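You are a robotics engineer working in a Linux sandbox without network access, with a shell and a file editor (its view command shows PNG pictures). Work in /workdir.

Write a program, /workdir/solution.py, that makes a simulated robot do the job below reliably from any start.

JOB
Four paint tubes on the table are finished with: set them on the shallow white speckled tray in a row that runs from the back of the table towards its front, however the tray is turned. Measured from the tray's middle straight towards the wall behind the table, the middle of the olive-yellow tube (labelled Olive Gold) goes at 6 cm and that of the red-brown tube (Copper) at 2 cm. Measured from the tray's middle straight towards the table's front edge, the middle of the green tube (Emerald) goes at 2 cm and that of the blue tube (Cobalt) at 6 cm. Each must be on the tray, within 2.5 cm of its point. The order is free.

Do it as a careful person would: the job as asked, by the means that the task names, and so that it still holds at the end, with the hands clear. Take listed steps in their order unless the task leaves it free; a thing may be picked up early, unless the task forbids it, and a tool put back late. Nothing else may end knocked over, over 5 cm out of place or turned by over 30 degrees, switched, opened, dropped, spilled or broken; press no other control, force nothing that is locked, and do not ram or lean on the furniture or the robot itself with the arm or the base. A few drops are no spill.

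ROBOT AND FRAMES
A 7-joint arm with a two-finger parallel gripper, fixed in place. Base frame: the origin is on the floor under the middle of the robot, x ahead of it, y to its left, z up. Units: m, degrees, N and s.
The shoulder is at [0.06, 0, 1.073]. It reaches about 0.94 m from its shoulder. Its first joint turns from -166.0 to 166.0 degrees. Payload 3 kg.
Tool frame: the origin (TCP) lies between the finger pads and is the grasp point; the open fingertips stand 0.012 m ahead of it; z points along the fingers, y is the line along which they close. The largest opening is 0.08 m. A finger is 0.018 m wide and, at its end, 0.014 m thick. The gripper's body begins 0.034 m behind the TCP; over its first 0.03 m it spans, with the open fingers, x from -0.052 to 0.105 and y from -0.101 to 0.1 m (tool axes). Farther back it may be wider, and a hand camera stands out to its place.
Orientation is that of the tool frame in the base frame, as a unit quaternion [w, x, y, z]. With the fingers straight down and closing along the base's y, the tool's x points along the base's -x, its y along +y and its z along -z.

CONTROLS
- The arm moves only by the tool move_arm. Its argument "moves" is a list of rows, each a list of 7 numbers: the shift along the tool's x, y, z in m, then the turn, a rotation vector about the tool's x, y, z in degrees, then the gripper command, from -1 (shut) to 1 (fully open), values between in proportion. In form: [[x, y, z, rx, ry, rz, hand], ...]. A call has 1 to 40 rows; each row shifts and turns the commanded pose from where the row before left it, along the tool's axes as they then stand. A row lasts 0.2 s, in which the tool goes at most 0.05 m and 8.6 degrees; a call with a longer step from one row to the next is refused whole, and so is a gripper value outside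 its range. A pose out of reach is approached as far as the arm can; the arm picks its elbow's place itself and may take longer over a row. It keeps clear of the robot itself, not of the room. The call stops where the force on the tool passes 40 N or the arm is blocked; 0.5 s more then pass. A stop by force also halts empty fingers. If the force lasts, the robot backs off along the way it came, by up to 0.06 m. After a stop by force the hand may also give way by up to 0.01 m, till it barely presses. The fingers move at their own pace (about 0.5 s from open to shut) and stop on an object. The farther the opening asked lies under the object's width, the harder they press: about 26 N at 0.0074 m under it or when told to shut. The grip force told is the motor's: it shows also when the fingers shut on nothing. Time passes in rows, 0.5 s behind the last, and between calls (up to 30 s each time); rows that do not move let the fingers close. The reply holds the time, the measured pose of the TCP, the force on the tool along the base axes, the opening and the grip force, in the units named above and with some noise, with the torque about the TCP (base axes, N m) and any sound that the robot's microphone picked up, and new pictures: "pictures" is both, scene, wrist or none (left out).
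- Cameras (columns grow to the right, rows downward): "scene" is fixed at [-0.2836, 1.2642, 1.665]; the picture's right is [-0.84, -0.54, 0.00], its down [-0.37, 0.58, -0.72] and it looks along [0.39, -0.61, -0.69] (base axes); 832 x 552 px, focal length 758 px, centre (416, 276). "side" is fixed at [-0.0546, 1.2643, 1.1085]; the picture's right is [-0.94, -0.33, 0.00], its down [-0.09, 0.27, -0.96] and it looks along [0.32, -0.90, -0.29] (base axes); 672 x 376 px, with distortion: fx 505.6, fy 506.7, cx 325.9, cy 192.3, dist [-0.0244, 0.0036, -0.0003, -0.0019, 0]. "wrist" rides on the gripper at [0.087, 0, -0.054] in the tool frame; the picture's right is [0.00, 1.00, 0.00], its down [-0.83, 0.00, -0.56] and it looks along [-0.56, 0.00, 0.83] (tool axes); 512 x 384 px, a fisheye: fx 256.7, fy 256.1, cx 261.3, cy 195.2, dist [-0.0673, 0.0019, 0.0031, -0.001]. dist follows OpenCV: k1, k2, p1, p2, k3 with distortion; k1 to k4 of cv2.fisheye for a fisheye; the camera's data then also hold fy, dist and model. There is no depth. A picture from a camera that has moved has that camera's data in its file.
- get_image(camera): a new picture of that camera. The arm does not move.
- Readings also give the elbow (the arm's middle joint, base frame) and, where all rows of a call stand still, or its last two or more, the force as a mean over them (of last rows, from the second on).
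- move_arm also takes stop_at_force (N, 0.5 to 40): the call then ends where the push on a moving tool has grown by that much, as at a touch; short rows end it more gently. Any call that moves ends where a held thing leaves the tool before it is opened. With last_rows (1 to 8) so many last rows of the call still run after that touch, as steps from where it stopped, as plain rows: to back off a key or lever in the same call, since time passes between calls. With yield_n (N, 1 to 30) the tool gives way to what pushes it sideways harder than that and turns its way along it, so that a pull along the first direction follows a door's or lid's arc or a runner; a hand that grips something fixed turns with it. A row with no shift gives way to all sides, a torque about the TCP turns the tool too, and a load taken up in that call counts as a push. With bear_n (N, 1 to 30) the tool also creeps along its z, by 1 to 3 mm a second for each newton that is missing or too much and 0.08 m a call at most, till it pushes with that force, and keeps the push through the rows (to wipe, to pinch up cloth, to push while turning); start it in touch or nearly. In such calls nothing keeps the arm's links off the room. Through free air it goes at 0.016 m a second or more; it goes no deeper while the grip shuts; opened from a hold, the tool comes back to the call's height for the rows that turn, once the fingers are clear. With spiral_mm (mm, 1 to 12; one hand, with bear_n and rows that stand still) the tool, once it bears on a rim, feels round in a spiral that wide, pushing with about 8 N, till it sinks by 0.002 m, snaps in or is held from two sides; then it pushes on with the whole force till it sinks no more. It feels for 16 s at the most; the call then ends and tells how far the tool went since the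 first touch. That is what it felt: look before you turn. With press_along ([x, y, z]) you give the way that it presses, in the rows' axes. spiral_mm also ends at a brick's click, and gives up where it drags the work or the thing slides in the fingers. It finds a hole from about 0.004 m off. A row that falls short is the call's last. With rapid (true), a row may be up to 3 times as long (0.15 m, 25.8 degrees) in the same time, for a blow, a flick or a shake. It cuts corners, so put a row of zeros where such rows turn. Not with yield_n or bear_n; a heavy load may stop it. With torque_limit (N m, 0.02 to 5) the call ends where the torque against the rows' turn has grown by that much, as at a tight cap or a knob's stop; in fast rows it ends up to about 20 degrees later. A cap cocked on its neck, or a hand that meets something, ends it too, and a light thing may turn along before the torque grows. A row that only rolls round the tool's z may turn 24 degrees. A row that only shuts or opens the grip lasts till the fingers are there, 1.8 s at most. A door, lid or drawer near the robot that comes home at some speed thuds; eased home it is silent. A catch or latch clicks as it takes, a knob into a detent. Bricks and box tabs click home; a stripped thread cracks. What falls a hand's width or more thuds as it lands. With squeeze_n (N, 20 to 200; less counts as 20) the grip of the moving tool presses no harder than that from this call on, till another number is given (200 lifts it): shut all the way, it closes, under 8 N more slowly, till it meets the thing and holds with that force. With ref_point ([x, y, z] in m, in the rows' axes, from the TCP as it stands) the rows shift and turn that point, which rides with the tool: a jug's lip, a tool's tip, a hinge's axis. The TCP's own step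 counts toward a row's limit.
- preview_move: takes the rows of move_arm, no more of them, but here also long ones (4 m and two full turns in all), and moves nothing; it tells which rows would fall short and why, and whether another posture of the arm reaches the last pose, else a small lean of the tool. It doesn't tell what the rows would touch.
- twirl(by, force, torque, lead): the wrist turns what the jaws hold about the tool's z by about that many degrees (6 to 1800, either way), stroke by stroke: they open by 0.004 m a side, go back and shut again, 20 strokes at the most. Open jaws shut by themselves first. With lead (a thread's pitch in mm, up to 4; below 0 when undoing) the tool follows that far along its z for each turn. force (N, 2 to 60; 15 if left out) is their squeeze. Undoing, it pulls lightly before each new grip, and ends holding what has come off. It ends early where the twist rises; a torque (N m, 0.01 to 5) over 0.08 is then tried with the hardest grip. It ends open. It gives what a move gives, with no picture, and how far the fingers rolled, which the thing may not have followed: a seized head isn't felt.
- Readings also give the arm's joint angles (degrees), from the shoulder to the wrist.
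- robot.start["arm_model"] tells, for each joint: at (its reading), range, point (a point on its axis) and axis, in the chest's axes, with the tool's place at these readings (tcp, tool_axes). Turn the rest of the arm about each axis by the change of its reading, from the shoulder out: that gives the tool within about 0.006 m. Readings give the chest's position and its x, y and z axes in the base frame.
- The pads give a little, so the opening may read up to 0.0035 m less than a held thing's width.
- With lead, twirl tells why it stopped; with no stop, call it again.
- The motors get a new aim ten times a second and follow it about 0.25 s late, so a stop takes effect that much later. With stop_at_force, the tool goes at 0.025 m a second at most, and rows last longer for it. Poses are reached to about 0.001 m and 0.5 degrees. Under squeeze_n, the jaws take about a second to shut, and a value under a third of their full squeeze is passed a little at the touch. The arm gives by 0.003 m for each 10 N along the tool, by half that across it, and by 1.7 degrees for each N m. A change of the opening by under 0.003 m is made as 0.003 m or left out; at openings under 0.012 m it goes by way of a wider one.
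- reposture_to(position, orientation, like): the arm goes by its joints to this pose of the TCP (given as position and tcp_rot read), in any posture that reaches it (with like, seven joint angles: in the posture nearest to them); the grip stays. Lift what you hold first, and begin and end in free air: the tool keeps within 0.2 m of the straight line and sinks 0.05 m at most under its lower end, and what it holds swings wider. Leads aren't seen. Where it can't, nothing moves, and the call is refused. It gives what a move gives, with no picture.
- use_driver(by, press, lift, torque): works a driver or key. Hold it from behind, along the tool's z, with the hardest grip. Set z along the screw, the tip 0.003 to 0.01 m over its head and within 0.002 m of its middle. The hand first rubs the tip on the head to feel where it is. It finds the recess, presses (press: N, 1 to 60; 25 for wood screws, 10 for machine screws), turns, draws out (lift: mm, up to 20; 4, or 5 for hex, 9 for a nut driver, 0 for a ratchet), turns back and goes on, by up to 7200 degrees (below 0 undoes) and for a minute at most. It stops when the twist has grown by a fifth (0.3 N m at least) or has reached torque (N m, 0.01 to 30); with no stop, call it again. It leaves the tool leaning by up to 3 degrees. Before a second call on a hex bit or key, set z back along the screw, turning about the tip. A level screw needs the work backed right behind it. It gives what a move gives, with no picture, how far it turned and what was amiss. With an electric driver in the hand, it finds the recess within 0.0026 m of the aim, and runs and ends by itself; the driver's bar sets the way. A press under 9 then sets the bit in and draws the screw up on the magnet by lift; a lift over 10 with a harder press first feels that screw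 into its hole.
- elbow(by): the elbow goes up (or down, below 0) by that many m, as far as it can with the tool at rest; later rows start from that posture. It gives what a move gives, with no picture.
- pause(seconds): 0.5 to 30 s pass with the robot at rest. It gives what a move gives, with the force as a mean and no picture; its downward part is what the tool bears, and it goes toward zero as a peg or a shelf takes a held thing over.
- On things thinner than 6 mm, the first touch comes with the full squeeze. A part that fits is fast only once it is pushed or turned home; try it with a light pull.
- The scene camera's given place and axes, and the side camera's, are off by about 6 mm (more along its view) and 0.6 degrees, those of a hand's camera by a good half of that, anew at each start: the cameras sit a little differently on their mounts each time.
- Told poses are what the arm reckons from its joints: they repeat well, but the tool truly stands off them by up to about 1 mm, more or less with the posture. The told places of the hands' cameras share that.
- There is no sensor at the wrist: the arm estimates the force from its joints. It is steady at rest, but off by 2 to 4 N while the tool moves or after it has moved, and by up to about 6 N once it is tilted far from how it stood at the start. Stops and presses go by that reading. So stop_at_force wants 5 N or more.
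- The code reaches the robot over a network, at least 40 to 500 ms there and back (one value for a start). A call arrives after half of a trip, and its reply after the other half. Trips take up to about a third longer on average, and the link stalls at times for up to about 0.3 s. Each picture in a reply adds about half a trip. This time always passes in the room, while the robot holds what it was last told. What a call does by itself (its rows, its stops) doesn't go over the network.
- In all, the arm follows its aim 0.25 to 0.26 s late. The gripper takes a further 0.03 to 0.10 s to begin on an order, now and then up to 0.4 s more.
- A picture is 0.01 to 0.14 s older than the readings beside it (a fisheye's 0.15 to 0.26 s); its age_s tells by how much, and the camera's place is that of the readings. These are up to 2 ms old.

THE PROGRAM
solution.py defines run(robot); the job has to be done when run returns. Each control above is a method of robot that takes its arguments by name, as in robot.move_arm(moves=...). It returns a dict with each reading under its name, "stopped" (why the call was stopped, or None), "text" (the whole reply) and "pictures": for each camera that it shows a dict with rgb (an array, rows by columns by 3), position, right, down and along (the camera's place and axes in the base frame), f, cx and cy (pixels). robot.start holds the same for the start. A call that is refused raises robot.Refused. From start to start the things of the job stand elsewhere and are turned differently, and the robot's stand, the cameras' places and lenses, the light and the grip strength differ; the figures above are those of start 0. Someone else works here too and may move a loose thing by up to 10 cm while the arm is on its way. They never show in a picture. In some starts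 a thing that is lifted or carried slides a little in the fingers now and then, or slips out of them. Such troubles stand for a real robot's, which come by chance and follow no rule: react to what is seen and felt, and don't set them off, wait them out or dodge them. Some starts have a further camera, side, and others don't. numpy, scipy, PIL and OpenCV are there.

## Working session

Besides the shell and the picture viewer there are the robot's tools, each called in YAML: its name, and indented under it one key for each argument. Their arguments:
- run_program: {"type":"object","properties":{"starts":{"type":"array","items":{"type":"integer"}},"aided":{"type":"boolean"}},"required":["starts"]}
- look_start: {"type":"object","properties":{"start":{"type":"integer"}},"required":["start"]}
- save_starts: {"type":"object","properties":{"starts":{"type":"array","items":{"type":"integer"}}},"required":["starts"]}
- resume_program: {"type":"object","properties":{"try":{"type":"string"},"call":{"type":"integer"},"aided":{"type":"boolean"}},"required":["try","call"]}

Start 0 reads:
time: 0.0
position: [0.3012, 0.4485, 0.9832]
tcp_rot: [0.001, 0.0, 1.0, 0.001]
contact_force: [0.0, 0.0, 0.0]
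torque: [0.0, 0.0, 0.0]
gripper_width: 0.08
finger_force: 0.1
joint angles: [61.4, 0.0, 0.3, 132.6, 0.0, 47.4, 61.8]
elbow: [0.0991, 0.0722, 1.389]
chest position: [0.0, -0.0, 1.0731]
chest axes: [[1.0, 0.0, 0.0], [0.0, 1.0, 0.0], [0.0, 0.0, 1.0]]
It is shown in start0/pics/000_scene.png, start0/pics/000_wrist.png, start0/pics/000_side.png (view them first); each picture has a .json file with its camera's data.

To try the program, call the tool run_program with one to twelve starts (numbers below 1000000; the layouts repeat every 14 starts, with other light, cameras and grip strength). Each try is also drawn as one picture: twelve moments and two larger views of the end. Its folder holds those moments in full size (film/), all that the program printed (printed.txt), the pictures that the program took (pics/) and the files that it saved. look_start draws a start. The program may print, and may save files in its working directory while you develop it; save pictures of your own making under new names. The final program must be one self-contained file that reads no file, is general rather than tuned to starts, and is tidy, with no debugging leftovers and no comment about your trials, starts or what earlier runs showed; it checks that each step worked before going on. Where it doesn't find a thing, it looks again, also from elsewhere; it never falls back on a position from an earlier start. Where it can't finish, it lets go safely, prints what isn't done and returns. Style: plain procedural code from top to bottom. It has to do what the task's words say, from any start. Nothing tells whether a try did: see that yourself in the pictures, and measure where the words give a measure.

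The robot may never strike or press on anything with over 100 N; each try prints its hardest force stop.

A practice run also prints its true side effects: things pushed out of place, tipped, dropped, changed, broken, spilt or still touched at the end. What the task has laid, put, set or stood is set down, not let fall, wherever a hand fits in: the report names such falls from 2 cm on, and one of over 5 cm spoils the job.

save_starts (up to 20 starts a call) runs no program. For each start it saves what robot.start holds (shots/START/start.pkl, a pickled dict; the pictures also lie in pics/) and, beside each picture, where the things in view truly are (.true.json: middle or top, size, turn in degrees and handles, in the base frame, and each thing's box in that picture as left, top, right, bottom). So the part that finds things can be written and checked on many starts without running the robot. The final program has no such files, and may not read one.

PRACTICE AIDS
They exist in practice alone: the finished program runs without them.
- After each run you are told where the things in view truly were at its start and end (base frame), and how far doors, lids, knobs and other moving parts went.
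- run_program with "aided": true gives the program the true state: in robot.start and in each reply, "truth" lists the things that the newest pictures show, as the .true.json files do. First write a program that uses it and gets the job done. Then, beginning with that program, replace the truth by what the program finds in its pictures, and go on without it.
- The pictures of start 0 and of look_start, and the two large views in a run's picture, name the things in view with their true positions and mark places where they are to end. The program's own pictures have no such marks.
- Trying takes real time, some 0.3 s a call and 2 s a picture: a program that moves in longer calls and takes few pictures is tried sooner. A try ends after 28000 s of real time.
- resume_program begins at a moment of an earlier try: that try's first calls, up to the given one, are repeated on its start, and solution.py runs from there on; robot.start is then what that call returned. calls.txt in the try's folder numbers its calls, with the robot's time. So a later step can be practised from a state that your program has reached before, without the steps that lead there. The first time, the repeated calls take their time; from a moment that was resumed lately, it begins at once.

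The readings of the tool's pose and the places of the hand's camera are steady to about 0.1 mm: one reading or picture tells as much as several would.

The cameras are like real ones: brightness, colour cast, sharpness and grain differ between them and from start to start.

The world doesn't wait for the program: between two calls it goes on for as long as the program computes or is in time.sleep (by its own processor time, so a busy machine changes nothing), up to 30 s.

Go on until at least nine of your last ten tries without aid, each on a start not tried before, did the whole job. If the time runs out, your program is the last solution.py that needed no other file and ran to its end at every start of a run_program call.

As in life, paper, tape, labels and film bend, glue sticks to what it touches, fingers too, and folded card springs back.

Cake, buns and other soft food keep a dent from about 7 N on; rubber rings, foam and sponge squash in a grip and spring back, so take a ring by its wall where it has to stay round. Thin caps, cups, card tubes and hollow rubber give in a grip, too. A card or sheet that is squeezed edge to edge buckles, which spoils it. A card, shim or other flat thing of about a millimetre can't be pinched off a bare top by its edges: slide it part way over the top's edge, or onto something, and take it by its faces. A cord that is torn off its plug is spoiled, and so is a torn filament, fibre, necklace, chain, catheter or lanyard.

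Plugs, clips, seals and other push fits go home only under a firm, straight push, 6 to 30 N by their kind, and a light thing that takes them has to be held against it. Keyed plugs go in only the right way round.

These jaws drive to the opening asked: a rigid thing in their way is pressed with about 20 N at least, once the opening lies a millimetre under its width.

```bash
cd /workdir && ls -laR . | head -50 && cat start0/pics/*.json; python3 -c "import sys, cv2, numpy, scipy; print(sys.version, cv2.__version__, numpy.__version__, scipy.__version__)"; nproc; free -g
```

```text
.:
total 16
drwxr-xr-x  4 agent agent 4096 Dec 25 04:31 .
drwxr-xr-x 22 root  root  4096 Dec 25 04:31 ..
drwxr-xr-x  2 agent agent 4096 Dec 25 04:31 pics
drwxr-xr-x  3 agent agent 4096 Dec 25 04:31 start0

./pics:
total 8
drwxr-xr-x 2 agent agent 4096 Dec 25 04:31 .
drwxr-xr-x 4 agent agent 4096 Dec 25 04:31 ..

./start0:
total 12
drwxr-xr-x 3 agent agent 4096 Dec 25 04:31 .
drwxr-xr-x 4 agent agent 4096 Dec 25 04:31 ..
drwxr-xr-x 2 agent agent 4096 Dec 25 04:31 pics

./start0/pics:
total 1284
drwxr-xr-x 2 agent agent   4096 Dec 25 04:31 .
drwxr-xr-x 3 agent agent   4096 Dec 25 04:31 ..
-rw-r--r-- 1 agent agent    199 Jan  1  1970 000_scene.json
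-rw-r--r-- 1 agent agent 717970 Jan  1  1970 000_scene.png
-rw-r--r-- 1 agent agent    280 Jan  1  1970 000_side.json
-rw-r--r-- 1 agent agent 322965 Jan  1  1970 000_side.png
-rw-r--r-- 1 agent agent    268 Jan  1  1970 000_wrist.json
-rw-r--r-- 1 agent agent 246491 Jan  1  1970 000_wrist.png
{"position": [-0.2836, 1.2642, 1.665], "right": [-0.8405, -0.5419, 0.0], "down": [-0.3742, 0.5804, -0.7232], "along": [0.3919, -0.6078, -0.6906], "f": 758.3, "cx": 416.0, "cy": 276.0, "age_s": 0.023}{"position": [-0.0546, 1.2643, 1.1085], "right": [-0.9443, -0.3292, 0.0], "down": [-0.0949, 0.2721, -0.9576], "along": [0.3153, -0.9042, -0.2882], "f": 505.6, "cx": 325.9, "cy": 192.3, "fy": 506.7, "dist": [-0.0244, 0.0036, -0.0003, -0.0019, 0], "model": "radial", "age_s": 0.019}{"position": [0.2155, 0.4476, 1.037], "right": [-0.0009, 1.0, 0.0011], "down": [0.8266, 0.0001, 0.563], "along": [0.563, 0.0015, -0.8266], "f": 256.7, "cx": 261.3, "cy": 195.2, "fy": 256.1, "dist": [-0.0673, 0.0019, 0.0031, -0.001], "model": "fisheye", "age_s": 0.168}3.13.15 (main, Aug  5 2026, 12:25:43) [GCC 15.3.0] 4.12.0 2.3.5 1.16.1
2
               total        used        free      shared  buff/cache   available
Mem:               3           0           3           0           0           3
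Swap:              0           0           0
```

View /workdir/start0/pics/000_scene.png

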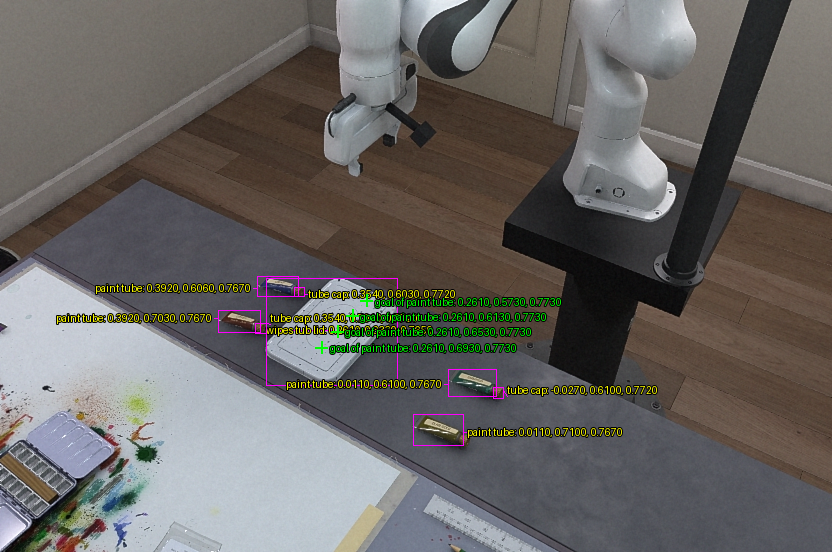

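View /workdir/start0/pics/000_wrist.png

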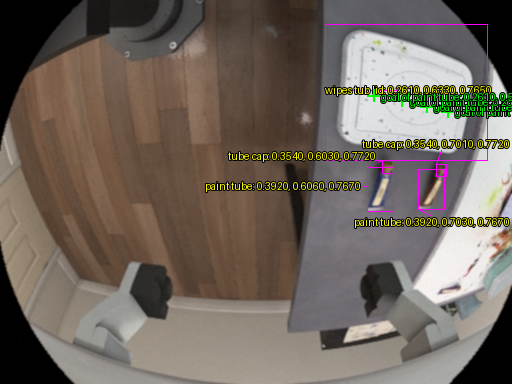

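View /workdir/start0/pics/000_side.png

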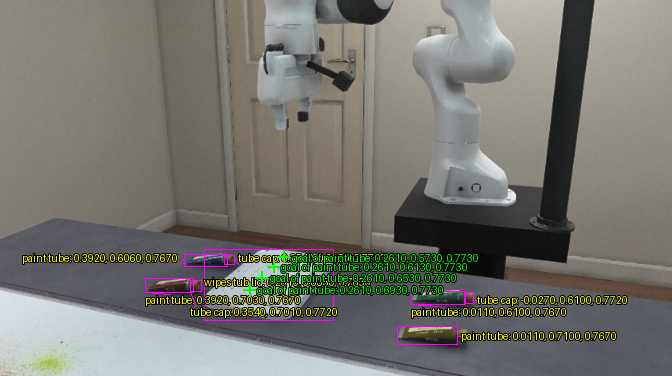

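save_starts:
  starts: [0,1,2,3,4,5,6,7,8,9,10,11,12,13,14,15,16,17,18,19]

```text
shots/0: start.pkl, pics/000_scene.true.json, pics/000_wrist.true.json, pics/000_side.true.json
shots/1: start.pkl, pics/000_scene.true.json, pics/000_wrist.true.json, pics/000_side.true.json
shots/2: start.pkl, pics/000_scene.true.json, pics/000_wrist.true.json, pics/000_side.true.json
shots/3: start.pkl, pics/000_scene.true.json, pics/000_wrist.true.json, pics/000_side.true.json
shots/4: start.pkl, pics/000_scene.true.json, pics/000_wrist.true.json, pics/000_side.true.json
shots/5: start.pkl, pics/000_scene.true.json, pics/000_wrist.true.json, pics/000_side.true.json
shots/6: start.pkl, pics/000_scene.true.json, pics/000_wrist.true.json, pics/000_side.true.json
shots/7: start.pkl, pics/000_scene.true.json, pics/000_wrist.true.json, pics/000_side.true.json
shots/8: start.pkl, pics/000_scene.true.json, pics/000_wrist.true.json, pics/000_side.true.json
shots/9: start.pkl, pics/000_scene.true.json, pics/000_wrist.true.json, pics/000_side.true.json
shots/10: start.pkl, pics/000_scene.true.json, pics/000_wrist.true.json, pics/000_side.true.json
shots/11: start.pkl, pics/000_scene.true.json, pics/000_wrist.true.json, pics/000_side.true.json
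shots/12: start.pkl, pics/000_scene.true.json, pics/000_wrist.true.json, pics/000_side.true.json
shots/13: start.pkl, pics/000_scene.true.json, pics/000_wrist.true.json, pics/000_side.true.json
shots/14: start.pkl, pics/000_scene.true.json, pics/000_wrist.true.json, pics/000_side.true.json
shots/15: start.pkl, pics/000_scene.true.json, pics/000_wrist.true.json, pics/000_side.true.json
shots/16: start.pkl, pics/000_scene.true.json, pics/000_wrist.true.json, pics/000_side.true.json
shots/17: start.pkl, pics/000_scene.true.json, pics/000_wrist.true.json, pics/000_side.true.json
shots/18: start.pkl, pics/000_scene.true.json, pics/000_wrist.true.json, pics/000_side.true.json
shots/19: start.pkl, pics/000_scene.true.json, pics/000_wrist.true.json, pics/000_side.true.json
```

```bash
cd /workdir && ls shots/0 shots/0/pics && cat shots/0/pics/000_scene.true.json && python3 -c "
import pickle, numpy as np
d=pickle.load(open('shots/0/start.pkl','rb'))
def show(d,ind=0):
    for k,v in d.items():
        if isinstance(v,dict):
            print(' '*ind+k+':'); show(v,ind+2)
        elif isinstance(v,np.ndarray) and v.size>20: print(' '*ind+k, v.shape, v.dtype)
        else: print(' '*ind+k, repr(v))
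show(d)
"
```

```text
shots/0:
pics
start.pkl

shots/0/pics:
000_scene.json
000_scene.png
000_scene.true.json
000_side.json
000_side.png
000_side.true.json
000_wrist.json
000_wrist.png
000_wrist.true.json
{"time_s": 0.0, "things": [{"name": "paint tube", "centre": [0.011, 0.71, 0.767], "size": [0.027, 0.019, 0.078], "yaw": 90.0, "tilt": 83, "foot_top_z": [0.752, 0.781], "box": [413, 414, 463, 445]}, {"name": "wipes tub lid", "centre": [0.261, 0.633, 0.765], "size": [0.137, 0.201, 0.01], "yaw": 0.0, "tilt": 0, "foot_top_z": [0.76, 0.77], "box": [266, 278, 397, 385]}, {"name": "paint tube", "centre": [0.392, 0.703, 0.767], "size": [0.027, 0.019, 0.078], "yaw": 93.0, "tilt": 83, "foot_top_z": [0.752, 0.781], "box": [218, 310, 260, 332]}, {"name": "paint tube", "centre": [0.011, 0.61, 0.767], "size": [0.027, 0.019, 0.078], "yaw": 90.0, "tilt": 83, "foot_top_z": [0.752, 0.781], "box": [448, 369, 496, 396]}, {"name": "paint tube", "centre": [0.392, 0.606, 0.767], "size": [0.027, 0.019, 0.078], "yaw": 94.0, "tilt": 83, "foot_top_z": [0.752, 0.781], "box": [257, 276, 298, 296]}, {"name": "tube cap", "centre": [0.354, 0.603, 0.772], "size": [0.015, 0.015, 0.01], "yaw": 94.0, "tilt": 83, "foot_top_z": [0.764, 0.78], "box": [294, 287, 304, 296]}, {"name": "tube cap", "centre": [0.354, 0.701, 0.772], "size": [0.015, 0.015, 0.01], "yaw": 93.0, "tilt": 83, "foot_top_z": [0.764, 0.78], "box": [255, 323, 266, 333]}, {"name": "tube cap", "centre": [-0.027, 0.61, 0.772], "size": [0.015, 0.015, 0.01], "yaw": 90.0, "tilt": 83, "foot_top_z": [0.764, 0.78], "box": [493, 387, 503, 398]}]}stopped None
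text 'time: 0.0\nposition: [0.3012, 0.4485, 0.9832]\ntcp_rot: [0.001, 0.0, 1.0, 0.001]\ncontact_force: [0.0, 0.0, 0.0]\ntorque: [0.0, 0.0, 0.0]\ngripper_width: 0.08\nfinger_force: 0.1\njoint angles: [61.4, 0.0, 0.3, 132.6, 0.0, 47.4, 61.8]\nelbow: [0.0991, 0.0722, 1.389]\nchest position: [0.0, -0.0, 1.0731]\nchest axes: [[1.0, 0.0, 0.0], [0.0, 1.0, 0.0], [0.0, 0.0, 1.0]]'
time 0.0
position [0.3012, 0.4485, 0.9832]
tcp_rot [0.001, 0.0, 1.0, 0.001]
contact_force [0.0, 0.0, 0.0]
torque [0.0, 0.0, 0.0]
gripper_width 0.08
finger_force 0.1
joint angles [61.4, 0.0, 0.3, 132.6, 0.0, 47.4, 61.8]
elbow [0.0991, 0.0722, 1.389]
chest position [0.0, -0.0, 1.0731]
chest axes [[1.0, 0.0, 0.0], [0.0, 1.0, 0.0], [0.0, 0.0, 1.0]]
pictures:
  scene:
    position array([-0.2836,  1.2642,  1.665 ])
    right array([-0.8405, -0.5419,  0.    ])
    down array([-0.3742,  0.5804, -0.7232])
    along array([ 0.3919, -0.6078, -0.6906])
    f 758.3
    cx 416.0
    cy 276.0
    age_s 0.023
    rgb (552, 832, 3) uint8
  wrist:
    position array([0.2155, 0.4476, 1.037 ])
    right array([-9.0e-04,  1.0e+00,  1.1e-03])
    down array([8.266e-01, 1.000e-04, 5.630e-01])
    along array([ 0.563 ,  0.0015, -0.8266])
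    f 256.7
    cx 261.3
    cy 195.2
    fy 256.1
    dist array([-0.0673,  0.0019,  0.0031, -0.001 ])
    model 'fisheye'
    age_s 0.168
    rgb (384, 512, 3) uint8
  side:
    position array([-0.0546,  1.2643,  1.1085])
    right array([-0.9443, -0.3292,  0.    ])
    down array([-0.0949,  0.2721, -0.9576])
    along array([ 0.3153, -0.9042, -0.2882])
    f 505.6
    cx 325.9
    cy 192.3
    fy 506.7
    dist array([-0.0244,  0.0036, -0.0003, -0.0019,  0.    ])
    model 'radial'
    age_s 0.019
    rgb (376, 672, 3) uint8
arm_model:
  at [61.41, -0.04, 0.32, 132.56, -0.03, 47.39, 61.78]
  range [[-164.0, 164.0], [-99.0, 99.0], [-164.0, 164.0], [6.0, 174.0], [-164.0, 164.0], [-33.0, 179.0], [-209.0, 119.0]]
  point [[0.06, 0.0, 0.0], [0.06, 0.0, 0.0], [0.0599, -0.0002, 0.316], [0.099, 0.0725, 0.3161], [0.2594, 0.3708, 0.1173], [0.2594, 0.3708, 0.1173], [0.3012, 0.4485, 0.0104]]
  axis [[0.0, 0.0, 1.0], [-0.8781, 0.4785, 0.0], [-0.0003, -0.0006, 1.0], [-0.8808, 0.4736, 0.0], [0.349, 0.6491, -0.6759], [-0.8809, 0.4733, -0.0004], [0.001, 0.0011, -1.0]]
  slides [False, False, False, False, False, False, False]
  tcp [0.3013, 0.4486, -0.0896]
  tool_axes [[-1.0, 0.0005, -0.001], [0.0005, 1.0, 0.0011], [0.001, 0.0011, -1.0]]
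```

```bash
cd /workdir && python3 -c "
import pickle, numpy as np, json, glob
for s in range(20):
    d=pickle.load(open(f'shots/{s}/start.pkl','rb'))
    print('START',s,d['position'],d['tcp_rot'],d['joint angles'],d['chest position'],d['arm_model']['point'][0], list(d['pictures']))
    for c,p in d['pictures'].items(): print('   ',c,p['position'],p['along'],p['f'],p['rgb'].shape, p.get('model'))
    th={}
    for f in glob.glob(f'shots/{s}/pics/*.true.json'):
        for t in json.load(open(f))['things']:
            th[(t['name'],tuple(t['centre']))]=t
    for k in sorted(th):
        t=th[k]
        print('      ',t['name'],t['centre'],t['size'],t['yaw'],t['tilt'],t['foot_top_z'])
" | cut -c1-200 | head -330
```

```text
START 0 [0.3012, 0.4485, 0.9832] [0.001, 0.0, 1.0, 0.001] [61.4, 0.0, 0.3, 132.6, 0.0, 47.4, 61.8] [0.0, -0.0, 1.0731] [0.06, 0.0, 0.0] ['scene', 'wrist', 'side']
    scene [-0.2836  1.2642  1.665 ] [ 0.3919 -0.6078 -0.6906] 758.3 (552, 832, 3) None
    wrist [0.2155 0.4476 1.037 ] [ 0.563   0.0015 -0.8266] 256.7 (384, 512, 3) fisheye
    side [-0.0546  1.2643  1.1085] [ 0.3153 -0.9042 -0.2882] 505.6 (376, 672, 3) radial
       paint tube [0.011, 0.61, 0.767] [0.027, 0.019, 0.078] 90.0 83 [0.752, 0.781]
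       paint tube [0.011, 0.71, 0.767] [0.027, 0.019, 0.078] 90.0 83 [0.752, 0.781]
       paint tube [0.392, 0.606, 0.767] [0.027, 0.019, 0.078] 94.0 83 [0.752, 0.781]
       paint tube [0.392, 0.703, 0.767] [0.027, 0.019, 0.078] 93.0 83 [0.752, 0.781]
       tube cap [-0.027, 0.61, 0.772] [0.015, 0.015, 0.01] 90.0 83 [0.764, 0.78]
       tube cap [0.354, 0.603, 0.772] [0.015, 0.015, 0.01] 94.0 83 [0.764, 0.78]
       tube cap [0.354, 0.701, 0.772] [0.015, 0.015, 0.01] 93.0 83 [0.764, 0.78]
       wipes tub lid [0.261, 0.633, 0.765] [0.137, 0.201, 0.01] 0.0 0 [0.76, 0.77]
START 1 [0.1964, 0.3209, 1.018] [0.0, 0.001, 1.0, 0.0] [66.6, -32.2, 0.4, 158.2, 0.3, 53.9, 66.9] [0.0, 0.0001, 1.073] [0.06, 0.0, 0.0] ['scene', 'wrist', 'side']
    scene [-0.3843  0.8353  1.3104] [ 0.6601 -0.4827 -0.5756] 758.3 (552, 832, 3) None
    wrist [0.1115 0.3202 1.0721] [ 0.5629 -0.0025 -0.8265] 256.7 (384, 512, 3) fisheye
    side [0.1433 1.1843 1.1425] [ 0.0736 -0.9397 -0.334 ] 505.6 (376, 672, 3) radial
       paint tube [0.011, 0.51, 0.767] [0.027, 0.019, 0.078] 90.0 83 [0.752, 0.781]
       paint tube [0.011, 0.61, 0.767] [0.027, 0.019, 0.078] 90.0 83 [0.752, 0.781]
       paint tube [0.392, 0.506, 0.767] [0.027, 0.019, 0.078] 94.0 83 [0.752, 0.781]
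       paint tube [0.392, 0.603, 0.767] [0.027, 0.019, 0.078] 93.0 83 [0.752, 0.781]
       tube cap [-0.027, 0.51, 0.772] [0.015, 0.015, 0.01] 90.0 83 [0.764, 0.78]
       tube cap [-0.027, 0.61, 0.772] [0.015, 0.015, 0.01] 90.0 83 [0.764, 0.78]
       tube cap [0.354, 0.503, 0.772] [0.015, 0.015, 0.01] 94.0 83 [0.764, 0.78]
       tube cap [0.354, 0.601, 0.772] [0.015, 0.015, 0.01] 93.0 83 [0.764, 0.78]
       wipes tub lid [0.193, 0.498, 0.765] [0.137, 0.201, 0.01] 0.0 0 [0.76, 0.77]
START 2 [0.1546, 0.3719, 1.0181] [0.0, 0.0, 1.0, 0.001] [74.3, -25.1, 1.5, 152.7, 0.8, 52.2, 75.2] [-0.0001, -0.0, 1.0729] [0.06, 0.0, 0.0] ['scene', 'wrist', 'side']
    scene [1.0565 0.582  1.7009] [-0.7044 -0.0791 -0.7054] 758.3 (552, 832, 3) None
    wrist [0.0669 0.373  1.0709] [ 0.5636  0.0011 -0.826 ] 256.7 (384, 512, 3) fisheye
    side [0.9836 0.6608 1.0641] [-0.948  -0.1991 -0.2481] 505.6 (376, 672, 3) radial
       paint tube [0.061, 0.56, 0.767] [0.027, 0.019, 0.078] 90.0 83 [0.752, 0.781]
       paint tube [0.061, 0.66, 0.767] [0.027, 0.019, 0.078] 90.0 83 [0.752, 0.781]
       paint tube [0.442, 0.556, 0.767] [0.027, 0.019, 0.078] 94.0 83 [0.752, 0.781]
       paint tube [0.442, 0.653, 0.767] [0.027, 0.019, 0.078] 93.0 83 [0.752, 0.781]
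       tube cap [0.023, 0.56, 0.772] [0.015, 0.015, 0.01] 90.0 83 [0.764, 0.78]
       tube cap [0.023, 0.66, 0.772] [0.015, 0.015, 0.01] 90.0 83 [0.764, 0.78]
       tube cap [0.404, 0.553, 0.772] [0.015, 0.015, 0.01] 94.0 83 [0.764, 0.78]
       tube cap [0.404, 0.651, 0.772] [0.015, 0.015, 0.01] 93.0 83 [0.764, 0.78]
       wipes tub lid [0.262, 0.581, 0.765] [0.137, 0.201, 0.01] 0.0 0 [0.76, 0.77]
START 3 [-0.1671, 0.4554, 0.9791] [0.0, 0.0, 1.0, 0.0] [117.8, 0.3, -1.2, 132.8, 0.0, 46.9, 116.5] [-0.0001, -0.0, 1.073] [0.06, 0.0, 0.0] ['scene', 'wrist', 'side']
    scene [0.454  0.8582 1.586 ] [-0.3667 -0.3552 -0.8599] 599.6 (552, 832, 3) None
    wrist [-0.2557  0.4559  1.0331] [ 5.619e-01  7.000e-04 -8.271e-01] 256.7 (384, 512, 3) fisheye
    side [0.9147 0.3872 1.172 ] [-0.917   0.1577 -0.3663] 505.6 (376, 672, 3) radial
       eraser [-0.32, 0.815, 0.766] [0.062, 0.022, 0.012] 25.0 0 [0.76, 0.772]
       paint tube [0.011, 0.56, 0.767] [0.027, 0.019, 0.078] 90.0 83 [0.752, 0.781]
       paint tube [0.011, 0.66, 0.767] [0.027, 0.019, 0.078] 90.0 83 [0.752, 0.781]
       paint tube [0.392, 0.556, 0.767] [0.027, 0.019, 0.078] 94.0 83 [0.752, 0.781]
       paint tube [0.392, 0.653, 0.767] [0.027, 0.019, 0.078] 93.0 83 [0.752, 0.781]
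       pencil [-0.17, 0.805, 0.763] [0.173, 0.007, 0.008] -3.0 30 [0.758, 0.768]
       steel ruler [-0.19, 0.76, 0.761] [0.315, 0.03, 0.002] 2.0 0 [0.76, 0.762]
       tube cap [-0.027, 0.56, 0.772] [0.015, 0.015, 0.01] 90.0 83 [0.764, 0.78]
       tube cap [-0.027, 0.66, 0.772] [0.015, 0.015, 0.01] 90.0 83 [0.764, 0.78]
       wipes tub lid [0.238, 0.58, 0.765] [0.137, 0.201, 0.01] 0.0 0 [0.76, 0.77]
START 4 [0.3396, 0.3751, 1.0762] [0.0, -0.001, 1.0, 0.0] [53.0, -13.8, 0.2, 133.1, 0.1, 60.7, 53.1] [0.0, 0.0, 1.0732] [0.06, 0.0, 0.0] ['scene', 'wrist', 'side']
    scene [-0.189   0.7904  1.5318] [ 0.4482 -0.3786 -0.8098] 613.6 (552, 832, 3) None
    wrist [0.2523 0.3735 1.13  ] [ 0.5598 -0.0009 -0.8287] 256.7 (384, 512, 3) fisheye
    side [0.8986 0.6889 1.1313] [-0.9128 -0.2177 -0.3455] 480.2 (376, 672, 3) radial
       paint tube [0.011, 0.56, 0.767] [0.027, 0.019, 0.078] 90.0 83 [0.752, 0.781]
       paint tube [0.011, 0.66, 0.767] [0.027, 0.019, 0.078] 90.0 83 [0.752, 0.781]
       paint tube [0.392, 0.556, 0.767] [0.027, 0.019, 0.078] 94.0 83 [0.752, 0.781]
       paint tube [0.392, 0.653, 0.767] [0.027, 0.019, 0.078] 93.0 83 [0.752, 0.781]
       tube cap [0.354, 0.553, 0.772] [0.015, 0.015, 0.01] 94.0 83 [0.764, 0.78]
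       tube cap [0.354, 0.651, 0.772] [0.015, 0.015, 0.01] 93.0 83 [0.764, 0.78]
       wipes tub lid [0.138, 0.647, 0.766] [0.137, 0.201, 0.01] 0.0 1 [0.76, 0.772]
START 5 [0.0179, 0.3889, 1.0277] [0.0, 0.0, 1.0, 0.0] [66.3, -27.7, 29.3, 150.1, 16.1, 55.6, 83.4] [0.0002, 0.0001, 1.073] [0.06, 0.0, 0.0] ['scene', 'wrist', 'side']
    scene [-0.1462  0.9144  1.5191] [ 0.3435 -0.4072 -0.8463] 758.3 (552, 832, 3) None
    wrist [-0.0694  0.3874  1.0813] [ 5.629e-01 -7.000e-04 -8.266e-01] 256.7 (384, 512, 3) fisheye
    side [ 0.6167 -0.0045  1.0465] [-0.5781  0.7925 -0.1945] 505.6 (376, 672, 3) radial
       paint tube [0.011, 0.61, 0.767] [0.027, 0.019, 0.078] 90.0 83 [0.752, 0.781]
       paint tube [0.011, 0.71, 0.767] [0.027, 0.019, 0.078] 90.0 83 [0.752, 0.781]
       paint tube [0.392, 0.606, 0.767] [0.027, 0.019, 0.078] 94.0 83 [0.752, 0.781]
       paint tube [0.392, 0.703, 0.767] [0.027, 0.019, 0.078] 93.0 83 [0.752, 0.781]
       tube cap [-0.027, 0.61, 0.772] [0.015, 0.015, 0.01] 90.0 83 [0.764, 0.78]
       tube cap [-0.027, 0.71, 0.772] [0.015, 0.015, 0.01] 90.0 83 [0.764, 0.78]
       wipes tub lid [0.143, 0.712, 0.766] [0.137, 0.201, 0.01] 0.0 1 [0.76, 0.772]
START 6 [0.3754, -0.0982, 1.0317] [0.0, 0.0, 1.0, 0.0] [-16.1, -37.4, -1.2, 159.7, -0.9, 57.7, -16.6] [0.0, 0.0, 1.0729] [0.06, 0.0, 0.0] ['scene', 'wrist', 'side']
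    scene [1.13   0.165  1.3521] [-0.776   0.0715 -0.6267] 637.4 (552, 832, 3) None
    wrist [ 0.2877 -0.0976  1.0855] [ 0.5622 -0.0017 -0.827 ] 256.7 (384, 512, 3) fisheye
    side [ 0.7849 -0.4862  1.1403] [-0.396   0.8738 -0.2823] 505.6 (376, 672, 3) radial
       paint tube [0.404, 0.459, 0.767] [0.027, 0.019, 0.078] 45.0 83 [0.752, 0.781]
       paint tube [0.475, 0.53, 0.767] [0.027, 0.019, 0.078] 45.0 83 [0.752, 0.781]
       paint tube [0.671, 0.186, 0.767] [0.027, 0.019, 0.078] 49.0 83 [0.752, 0.781]
       paint tube [0.739, 0.255, 0.767] [0.027, 0.019, 0.078] 48.0 83 [0.752, 0.781]
       wipes tub lid [0.554, 0.27, 0.765] [0.137, 0.201, 0.01] -45.0 0 [0.76, 0.77]
START 7 [0.1239, 0.4284, 1.0437] [0.0, 0.0, 1.0, 0.0] [76.9, -17.9, 4.4, 142.2, 1.6, 55.7, 80.2] [0.0, 0.0, 1.0731] [0.06, 0.0, 0.0] ['scene', 'wrist', 'side']
    scene [0.655  0.7412 1.4975] [-0.5905 -0.1716 -0.7886] 582.2 (552, 832, 3) None
    wrist [0.0363 0.4297 1.0974] [ 5.613e-01  3.000e-04 -8.277e-01] 256.7 (384, 512, 3) fisheye
    side [-0.1291  1.2429  1.1723] [ 0.3866 -0.8405 -0.3796] 505.6 (376, 672, 3) radial
       paint tube [0.011, 0.61, 0.767] [0.027, 0.019, 0.078] 90.0 83 [0.752, 0.781]
       paint tube [0.011, 0.71, 0.767] [0.027, 0.019, 0.078] 90.0 83 [0.752, 0.781]
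       paint tube [0.392, 0.606, 0.767] [0.027, 0.019, 0.078] 94.0 83 [0.752, 0.781]
       paint tube [0.392, 0.703, 0.767] [0.027, 0.019, 0.078] 93.0 83 [0.752, 0.781]
       tube cap [-0.027, 0.61, 0.772] [0.015, 0.015, 0.01] 90.0 83 [0.764, 0.78]
       tube cap [-0.027, 0.71, 0.772] [0.015, 0.015, 0.01] 90.0 83 [0.764, 0.78]
       tube cap [0.354, 0.603, 0.772] [0.015, 0.015, 0.01] 94.0 83 [0.764, 0.78]
       tube cap [0.354, 0.701, 0.772] [0.015, 0.015, 0.01] 93.0 83 [0.764, 0.78]
       wipes tub lid [0.214, 0.704, 0.766] [0.137, 0.201, 0.01] 0.0 1 [0.76, 0.772]
START 8 [0.4798, 0.0882, 1.0771] [0.0, 0.0, 1.0, 0.0] [11.0, -20.7, 0.8, 139.7, 0.4, 61.1, 11.6] [-0.0002, -0.0, 1.0729] [0.06, 0.0, 0.0] ['scene', 'wrist', 'side']
    scene [0.8885 0.4776 1.4789] [-0.5968 -0.2708 -0.7553] 676.3 (552, 832, 3) None
    wrist [0.3923 0.0884 1.1306] [ 5.622e-01 -4.000e-04 -8.270e-01] 256.7 (384, 512, 3) fisheye
    side [1.474  0.143  1.2877] [-0.9222  0.0964 -0.3746] 505.6 (376, 672, 3) radial
       paint tube [0.333, 0.388, 0.767] [0.027, 0.019, 0.078] 45.0 83 [0.752, 0.781]
       paint tube [0.404, 0.459, 0.767] [0.027, 0.019, 0.078] 45.0 83 [0.752, 0.781]
       paint tube [0.6, 0.116, 0.767] [0.027, 0.019, 0.078] 50.0 83 [0.752, 0.781]
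       paint tube [0.668, 0.185, 0.767] [0.027, 0.019, 0.078] 48.0 83 [0.752, 0.781]
       tube cap [0.571, 0.141, 0.772] [0.015, 0.015, 0.01] 50.0 83 [0.764, 0.78]
       tube cap [0.64, 0.21, 0.772] [0.015, 0.015, 0.01] 48.0 83 [0.764, 0.78]
       wipes tub lid [0.501, 0.196, 0.765] [0.137, 0.201, 0.01] -45.0 0 [0.76, 0.77]
START 9 [0.3974, 0.3685, 1.0168] [0.0, 0.0, 1.0, 0.0] [47.3, -4.5, 0.3, 132.3, 0.0, 52.1, 47.5] [-0.0001, 0.0001, 1.0729] [0.06, 0.0, 0.0] ['scene', 'wrist', 'side']
    scene [0.6592 0.7815 1.5288] [-0.4996 -0.2873 -0.8172] 569.3 (552, 832, 3) None
    wrist [0.3092 0.3674 1.0706] [ 5.634e-01  5.000e-04 -8.261e-01] 256.7 (384, 512, 3) fisheye
    side [0.4137 1.2813 1.1608] [-0.2285 -0.9008 -0.3692] 505.6 (376, 672, 3) radial
       paint tube [0.061, 0.61, 0.767] [0.027, 0.019, 0.078] 90.0 83 [0.752, 0.781]
       paint tube [0.061, 0.71, 0.767] [0.027, 0.019, 0.078] 90.0 83 [0.752, 0.781]
       paint tube [0.442, 0.606, 0.767] [0.027, 0.019, 0.078] 94.0 83 [0.752, 0.781]
       paint tube [0.442, 0.703, 0.767] [0.027, 0.019, 0.078] 93.0 83 [0.752, 0.781]
       tube cap [0.404, 0.603, 0.772] [0.015, 0.015, 0.01] 94.0 83 [0.764, 0.78]
       tube cap [0.404, 0.701, 0.772] [0.015, 0.015, 0.01] 93.0 83 [0.764, 0.78]
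       wipes tub lid [0.197, 0.675, 0.765] [0.137, 0.201, 0.01] 0.0 0 [0.76, 0.77]
START 10 [0.229, 0.5078, 1.0698] [0.0, 0.0, 1.0, 0.0] [71.6, -2.0, 0.0, 121.1, 0.0, 60.9, 71.6] [0.0, -0.0001, 1.0729] [0.06, 0.0, 0.0] ['scene', 'wrist', 'side']
    scene [-0.2866  0.6664  1.5132] [ 0.5497 -0.1341 -0.8245] 758.3 (552, 832, 3) None
    wrist [0.1423 0.5093 1.1225] [ 5.609e-01  4.000e-04 -8.279e-01] 256.7 (384, 512, 3) fisheye
    side [0.8627 0.3615 1.2011] [-0.8661  0.2934 -0.4047] 494.9 (376, 672, 3) radial
       paint tube [0.011, 0.61, 0.767] [0.027, 0.019, 0.078] 90.0 83 [0.752, 0.781]
       paint tube [0.011, 0.71, 0.767] [0.027, 0.019, 0.078] 90.0 83 [0.752, 0.781]
       paint tube [0.392, 0.606, 0.767] [0.027, 0.019, 0.078] 94.0 83 [0.752, 0.781]
       paint tube [0.392, 0.703, 0.767] [0.027, 0.019, 0.078] 93.0 83 [0.752, 0.781]
       tube cap [-0.027, 0.61, 0.772] [0.015, 0.015, 0.01] 90.0 83 [0.764, 0.78]
       tube cap [-0.027, 0.71, 0.772] [0.015, 0.015, 0.01] 90.0 83 [0.764, 0.78]
       tube cap [0.354, 0.603, 0.772] [0.015, 0.015, 0.01] 94.0 83 [0.764, 0.78]
       tube cap [0.354, 0.701, 0.772] [0.015, 0.015, 0.01] 93.0 83 [0.764, 0.78]
       wipes tub lid [0.159, 0.679, 0.765] [0.137, 0.201, 0.01] 0.0 0 [0.76, 0.77]
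START 11 [0.4832, 0.0275, 0.9735] [0.0, 0.0, 1.0, 0.0] [2.2, -12.8, 1.5, 148.8, 0.5, 44.0, 3.3] [-0.0001, -0.0, 1.0732] [0.06, 0.0, 0.0] ['scene', 'wrist', 'side']
    scene [0.1978 0.6185 1.5503] [ 0.2635 -0.4564 -0.8498] 735.8 (552, 832, 3) None
    wrist [0.3969 0.0259 1.0271] [ 0.5623 -0.0009 -0.8269] 256.7 (384, 512, 3) fisheye
    side [0.7869 0.8826 1.1299] [-0.4514 -0.8344 -0.3163] 505.6 (376, 672, 3) radial
       paint tube [0.333, 0.388, 0.767] [0.027, 0.019, 0.078] 45.0 83 [0.752, 0.781]
       paint tube [0.404, 0.459, 0.767] [0.027, 0.019, 0.078] 45.0 83 [0.752, 0.781]
       paint tube [0.6, 0.116, 0.767] [0.027, 0.019, 0.078] 50.0 83 [0.752, 0.781]
       paint tube [0.668, 0.185, 0.767] [0.027, 0.019, 0.078] 48.0 83 [0.752, 0.781]
       tube cap [0.571, 0.141, 0.772] [0.015, 0.015, 0.01] 50.0 83 [0.764, 0.78]
       tube cap [0.64, 0.21, 0.772] [0.015, 0.015, 0.01] 48.0 83 [0.764, 0.78]
       wipes tub lid [0.546, 0.257, 0.765] [0.137, 0.201, 0.01] -45.0 0 [0.76, 0.77]
START 12 [-0.1887, 0.4473, 0.9959] [-0.002, -0.001, 1.0, 0.0] [114.9, -0.8, 4.1, 131.3, 0.3, 49.4, 118.7] [-0.0001, -0.0001, 1.073] [0.06, 0.0, 0.0] ['scene', 'wrist', 'side']
    scene [0.2264 1.1044 1.544 ] [-0.1072 -0.5928 -0.7982] 758.3 (552, 832, 3) None
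    wrist [-0.2734  0.4479  1.0502] [ 0.5603  0.0014 -0.8283] 256.7 (384, 512, 3) fisheye
    side [0.674  0.0703 1.1944] [-0.6546  0.6567 -0.3746] 505.6 (376, 672, 3) radial
       paint tube [0.011, 0.61, 0.767] [0.027, 0.019, 0.078] 90.0 83 [0.752, 0.781]
       paint tube [0.011, 0.71, 0.767] [0.027, 0.019, 0.078] 90.0 83 [0.752, 0.781]
       paint tube [0.392, 0.606, 0.767] [0.027, 0.019, 0.078] 94.0 83 [0.752, 0.781]
       paint tube [0.392, 0.703, 0.767] [0.027, 0.019, 0.078] 93.0 83 [0.752, 0.781]
       steel ruler [-0.19, 0.81, 0.761] [0.315, 0.03, 0.002] 2.0 0 [0.76, 0.762]
       tube cap [-0.027, 0.61, 0.772] [0.015, 0.015, 0.01] 90.0 83 [0.764, 0.78]
       tube cap [-0.027, 0.71, 0.772] [0.015, 0.015, 0.01] 90.0 83 [0.764, 0.78]
       wipes tub lid [0.224, 0.694, 0.765] [0.137, 0.201, 0.01] 0.0 0 [0.76, 0.771]
START 13 [0.1021, 0.3924, 1.0056] [0.0, 0.0, 1.0, 0.001] [74.5, -22.0, 9.4, 151.9, 4.7, 49.9, 80.3] [-0.0001, 0.0, 1.073] [0.06, 0.0, 0.0] ['scene', 'wrist', 'side']
    scene [ 0.4944 -0.0204  1.4798] [-0.3175  0.6964 -0.6436] 758.3 (552, 832, 3) None
    wrist [0.0166 0.3925 1.0593] [ 5.616e-01 -2.000e-04 -8.274e-01] 256.7 (384, 512, 3) fisheye
    side [0.9806 0.68   1.064 ] [-0.9428 -0.2221 -0.2485] 505.6 (376, 672, 3) radial
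       paint tube [0.061, 0.56, 0.767] [0.027, 0.019, 0.078] 90.0 83 [0.752, 0.781]
       paint tube [0.061, 0.66, 0.767] [0.027, 0.019, 0.078] 90.0 83 [0.752, 0.781]
       paint tube [0.442, 0.556, 0.767] [0.027, 0.019, 0.078] 94.0 83 [0.752, 0.781]
       paint tube [0.442, 0.653, 0.767] [0.027, 0.019, 0.078] 93.0 83 [0.752, 0.781]
       tube cap [0.023, 0.56, 0.772] [0.015, 0.015, 0.01] 90.0 83 [0.764, 0.78]
       tube cap [0.023, 0.66, 0.772] [0.015, 0.015, 0.01] 90.0 83 [0.764, 0.78]
       tube cap [0.404, 0.553, 0.772] [0.015, 0.015, 0.01] 94.0 83 [0.764, 0.78]
       wipes tub lid [0.25, 0.576, 0.765] [0.137, 0.201, 0.01] 0.0 0 [0.76, 0.77]
START 14 [0.3527, 0.4349, 1.0239] [0.0, 0.0, 1.0, 0.0] [56.0, -1.0, 0.0, 127.1, 0.0, 53.9, 56.1] [-0.0001, -0.0001, 1.0728] [0.06, 0.0, 0.0] ['scene', 'wrist', 'side']
    scene [-0.0198  1.1153  1.4174] [ 0.2383 -0.6987 -0.6746] 758.3 (552, 832, 3) None
    wrist [0.2647 0.4353 1.0774] [ 5.618e-01 -5.000e-04 -8.273e-01] 256.7 (384, 512, 3) fisheye
    side [0.6316 1.1384 1.156 ] [-0.5786 -0.7189 -0.3852] 484.7 (376, 672, 3) radial
       paint tube [0.011, 0.61, 0.767] [0.027, 0.019, 0.078] 90.0 83 [0.752, 0.781]
       paint tube [0.011, 0.71, 0.767] [0.027, 0.019, 0.078] 90.0 83 [0.752, 0.781]
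       paint tube [0.392, 0.606, 0.767] [0.027, 0.019, 0.078] 94.0 83 [0.752, 0.781]
       paint tube [0.392, 0.703, 0.767] [0.027, 0.019, 0.078] 93.0 83 [0.752, 0.781]
       tube cap [0.354, 0.603, 0.772] [0.015, 0.015, 0.01] 94.0 83 [0.764, 0.78]
       tube cap [0.354, 0.701, 0.772] [0.015, 0.015, 0.01] 93.0 83 [0.764, 0.78]
       wipes tub lid [0.261, 0.633, 0.765] [0.137, 0.201, 0.01] 0.0 0 [0.76, 0.77]
START 15 [0.0149, 0.4203, 0.9751] [0.0, 0.001, 1.0, 0.0] [53.8, -17.8, 43.0, 148.5, 16.9, 46.0, 83.6] [0.0001, 0.0, 1.0728] [0.06, 0.0, 0.0] ['scene', 'wrist', 'side']
    scene [0.84   0.2283 1.3374] [-0.8018  0.2638 -0.5362] 732.1 (552, 832, 3) None
    wrist [-0.0707  0.4217  1.0287] [ 5.623e-01 -1.000e-04 -8.269e-01] 256.7 (384, 512, 3) fisheye
    side [0.2694 1.186  1.1187] [-0.0925 -0.9496 -0.2996] 505.6 (376, 672, 3) radial
       paint tube [0.011, 0.51, 0.767] [0.027, 0.019, 0.078] 90.0 83 [0.752, 0.781]
       paint tube [0.011, 0.61, 0.767] [0.027, 0.019, 0.078] 90.0 83 [0.752, 0.781]
       paint tube [0.392, 0.506, 0.767] [0.027, 0.019, 0.078] 94.0 83 [0.752, 0.781]
       paint tube [0.392, 0.603, 0.767] [0.027, 0.019, 0.078] 93.0 83 [0.752, 0.781]
       pencil [-0.17, 0.755, 0.763] [0.173, 0.007, 0.008] -3.0 30 [0.758, 0.768]
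       steel ruler [-0.19, 0.71, 0.761] [0.315, 0.03, 0.002] 2.0 0 [0.76, 0.762]
       tube cap [-0.027, 0.51, 0.772] [0.015, 0.015, 0.01] 90.0 83 [0.764, 0.78]
       tube cap [-0.027, 0.61, 0.772] [0.015, 0.015, 0.01] 90.0 83 [0.764, 0.78]
       tube cap [0.354, 0.503, 0.772] [0.015, 0.015, 0.01] 94.0 83 [0.764, 0.78]
       tube cap [0.354, 0.601, 0.772] [0.015, 0.015, 0.01] 93.0 83 [0.764, 0.78]
       wipes tub lid [0.193, 0.498, 0.765] [0.137, 0.201, 0.01] 0.0 0 [0.76, 0.77]
START 16 [0.4315, 0.2094, 1.0736] [0.0, 0.0, 1.0, 0.0] [29.1, -21.0, 0.3, 140.5, 0.1, 60.6, 29.3] [0.0001, 0.0001, 1.0729] [0.06, 0.0, 0.0] ['scene', 'wrist', 'side']
    scene [-0.4584  0.6127  1.3432] [ 0.8215 -0.1624 -0.5466] 712.8 (552, 832, 3) None
    wrist [0.346  0.2093 1.1274] [ 5.613e-01 -2.000e-04 -8.276e-01] 256.7 (384, 512, 3) fisheye
    side [-0.0487  1.1587  1.215 ] [ 0.3497 -0.8421 -0.4106] 494.7 (376, 672, 3) radial
       paint tube [0.061, 0.56, 0.767] [0.027, 0.019, 0.078] 90.0 83 [0.752, 0.781]
       paint tube [0.061, 0.66, 0.767] [0.027, 0.019, 0.078] 90.0 83 [0.752, 0.781]
       paint tube [0.442, 0.556, 0.767] [0.027, 0.019, 0.078] 94.0 83 [0.752, 0.781]
       paint tube [0.442, 0.653, 0.767] [0.027, 0.019, 0.078] 93.0 83 [0.752, 0.781]
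       wipes tub lid [0.262, 0.581, 0.765] [0.137, 0.201, 0.01] 0.0 0 [0.76, 0.77]
START 17 [0.3093, 0.3941, 0.9809] [0.0, 0.001, 1.0, 0.001] [57.6, -6.7, 0.1, 140.9, 0.1, 45.6, 57.7] [0.0001, -0.0002, 1.0729] [0.06, 0.0, 0.0] ['scene', 'wrist', 'side']
    scene [0.0742 1.104  1.402 ] [ 0.1291 -0.7491 -0.6498] 758.3 (552, 832, 3) None
    wrist [0.2225 0.3954 1.0344] [ 0.5618  0.0023 -0.8273] 256.7 (384, 512, 3) fisheye
    side [-0.5299  0.7705  1.123 ] [ 0.8766 -0.3558 -0.324 ] 505.6 (376, 672, 3) radial
       paint tube [0.011, 0.56, 0.767] [0.027, 0.019, 0.078] 90.0 83 [0.752, 0.781]
       paint tube [0.011, 0.66, 0.767] [0.027, 0.019, 0.078] 90.0 83 [0.752, 0.781]
       paint tube [0.392, 0.556, 0.767] [0.027, 0.019, 0.078] 94.0 83 [0.752, 0.781]
       paint tube [0.392, 0.653, 0.767] [0.027, 0.019, 0.078] 93.0 83 [0.752, 0.781]
       tube cap [-0.027, 0.56, 0.772] [0.015, 0.015, 0.01] 90.0 83 [0.764, 0.78]
       tube cap [0.354, 0.553, 0.772] [0.015, 0.015, 0.01] 94.0 83 [0.764, 0.78]
       tube cap [0.354, 0.651, 0.772] [0.015, 0.015, 0.01] 93.0 83 [0.764, 0.78]
       wipes tub lid [0.238, 0.58, 0.765] [0.137, 0.201, 0.01] 0.0 0 [0.76, 0.77]
START 18 [-0.0354, 0.4181, 0.9763] [0.0, 0.0, 1.0, 0.0] [58.2, -17.2, 45.2, 147.4, 16.9, 46.2, 90.2] [0.0001, 0.0, 1.0731] [0.06, 0.0, 0.0] ['scene', 'wrist', 'side']
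    scene [0.7565 0.7619 1.3707] [-0.7199 -0.2378 -0.6521] 624.4 (552, 832, 3) None
    wrist [-0.1202  0.4176  1.0301] [ 0.5627  0.0012 -0.8267] 256.7 (384, 512, 3) fisheye
    side [ 0.5949 -0.0119  1.2255] [-0.5327  0.7407 -0.4095] 505.6 (376, 672, 3) radial
       paint tube [0.011, 0.56, 0.767] [0.027, 0.019, 0.078] 90.0 83 [0.752, 0.781]
       paint tube [0.011, 0.66, 0.767] [0.027, 0.019, 0.078] 90.0 83 [0.752, 0.781]
       paint tube [0.392, 0.556, 0.767] [0.027, 0.019, 0.078] 94.0 83 [0.752, 0.781]
       paint tube [0.392, 0.653, 0.767] [0.027, 0.019, 0.078] 93.0 83 [0.752, 0.781]
       steel ruler [-0.19, 0.76, 0.761] [0.315, 0.03, 0.002] 2.0 0 [0.76, 0.762]
       tube cap [-0.027, 0.56, 0.772] [0.015, 0.015, 0.01] 90.0 83 [0.764, 0.78]
       tube cap [-0.027, 0.66, 0.772] [0.015, 0.015, 0.01] 90.0 83 [0.764, 0.78]
       wipes tub lid [0.138, 0.647, 0.766] [0.137, 0.201, 0.01] 0.0 1 [0.76, 0.772]
START 19 [0.1755, 0.5196, 1.0247] [0.0, 0.0, 1.0, 0.0] [76.7, 0.3, 0.8, 125.3, 0.0, 54.4, 77.5] [-0.0, 0.0, 1.073] [0.06, 0.0, 0.0] ['scene', 'wrist', 'side']
    scene [-0.2043  1.0048  1.4269] [ 0.4284 -0.5271 -0.7339] 758.3 (552, 832, 3) None
    wrist [0.0876 0.5204 1.0785] [ 5.626e-01 -6.000e-04 -8.267e-01] 256.7 (384, 512, 3) fisheye
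    side [0.6706 0.0532 1.0477] [-0.637   0.7412 -0.2117] 505.6 (376, 672, 3) radial
       paint tube [0.011, 0.61, 0.767] [0.027, 0.019, 0.078] 90.0 83 [0.752, 0.781]
       paint tube [0.011, 0.71, 0.767] [0.027, 0.019, 0.078] 90.0 83 [0.752, 0.781]
       paint tube [0.392, 0.606, 0.767] [0.027, 0.019, 0.078] 94.0 83 [0.752, 0.781]
       paint tube [0.392, 0.703, 0.767] [0.027, 0.019, 0.078] 93.0 83 [0.752, 0.781]
       tube cap [-0.027, 0.61, 0.772] [0.015, 0.015, 0.01] 90.0 83 [0.764, 0.78]
       tube cap [-0.027, 0.71, 0.772] [0.015, 0.015, 0.01] 90.0 83 [0.764, 0.78]
       tube cap [0.354, 0.603, 0.772] [0.015, 0.015, 0.01] 94.0 83 [0.764, 0.78]
       tube cap [0.354, 0.701, 0.772] [0.015, 0.015, 0.01] 93.0 83 [0.764, 0.78]
       wipes tub lid [0.143, 0.712, 0.766] [0.137, 0.201, 0.01] 0.0 1 [0.76, 0.772]
```

```bash
cd /workdir && mkdir -p dev && python3 -c "
import pickle, numpy as np, cv2
for name,rng in (('a',range(0,6)),('b',range(6,12)),('c',range(12,18))):
    ims=[]
    for s in rng:
        d=pickle.load(open(f'shots/{s}/start.pkl','rb'))
        im=d['pictures']['scene']['rgb'][:,:,::-1].copy()
        im=cv2.resize(im,(832,552))
        cv2.putText(im,str(s),(10,30),0,1,(0,255,255),2)
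        ims.append(im)
    cv2.imwrite(f'dev/scene_{name}.png',np.vstack([np.hstack(ims[i:i+2]) for i in (0,2,4)]))
ims=[]
for s in range(16):
    d=pickle.load(open(f'shots/{s}/start.pkl','rb'))
    im=d['pictures']['wrist']['rgb'][:,:,::-1].copy()
    im=cv2.resize(im,(512,384))
    cv2.putText(im,str(s),(10,30),0,1,(0,255,255),2)
    ims.append(im)
cv2.imwrite(f'dev/wrist_all.png',np.vstack([np.hstack(ims[i:i+4]) for i in (0,4,8,12)]))
"
```

```text
(no output)
```

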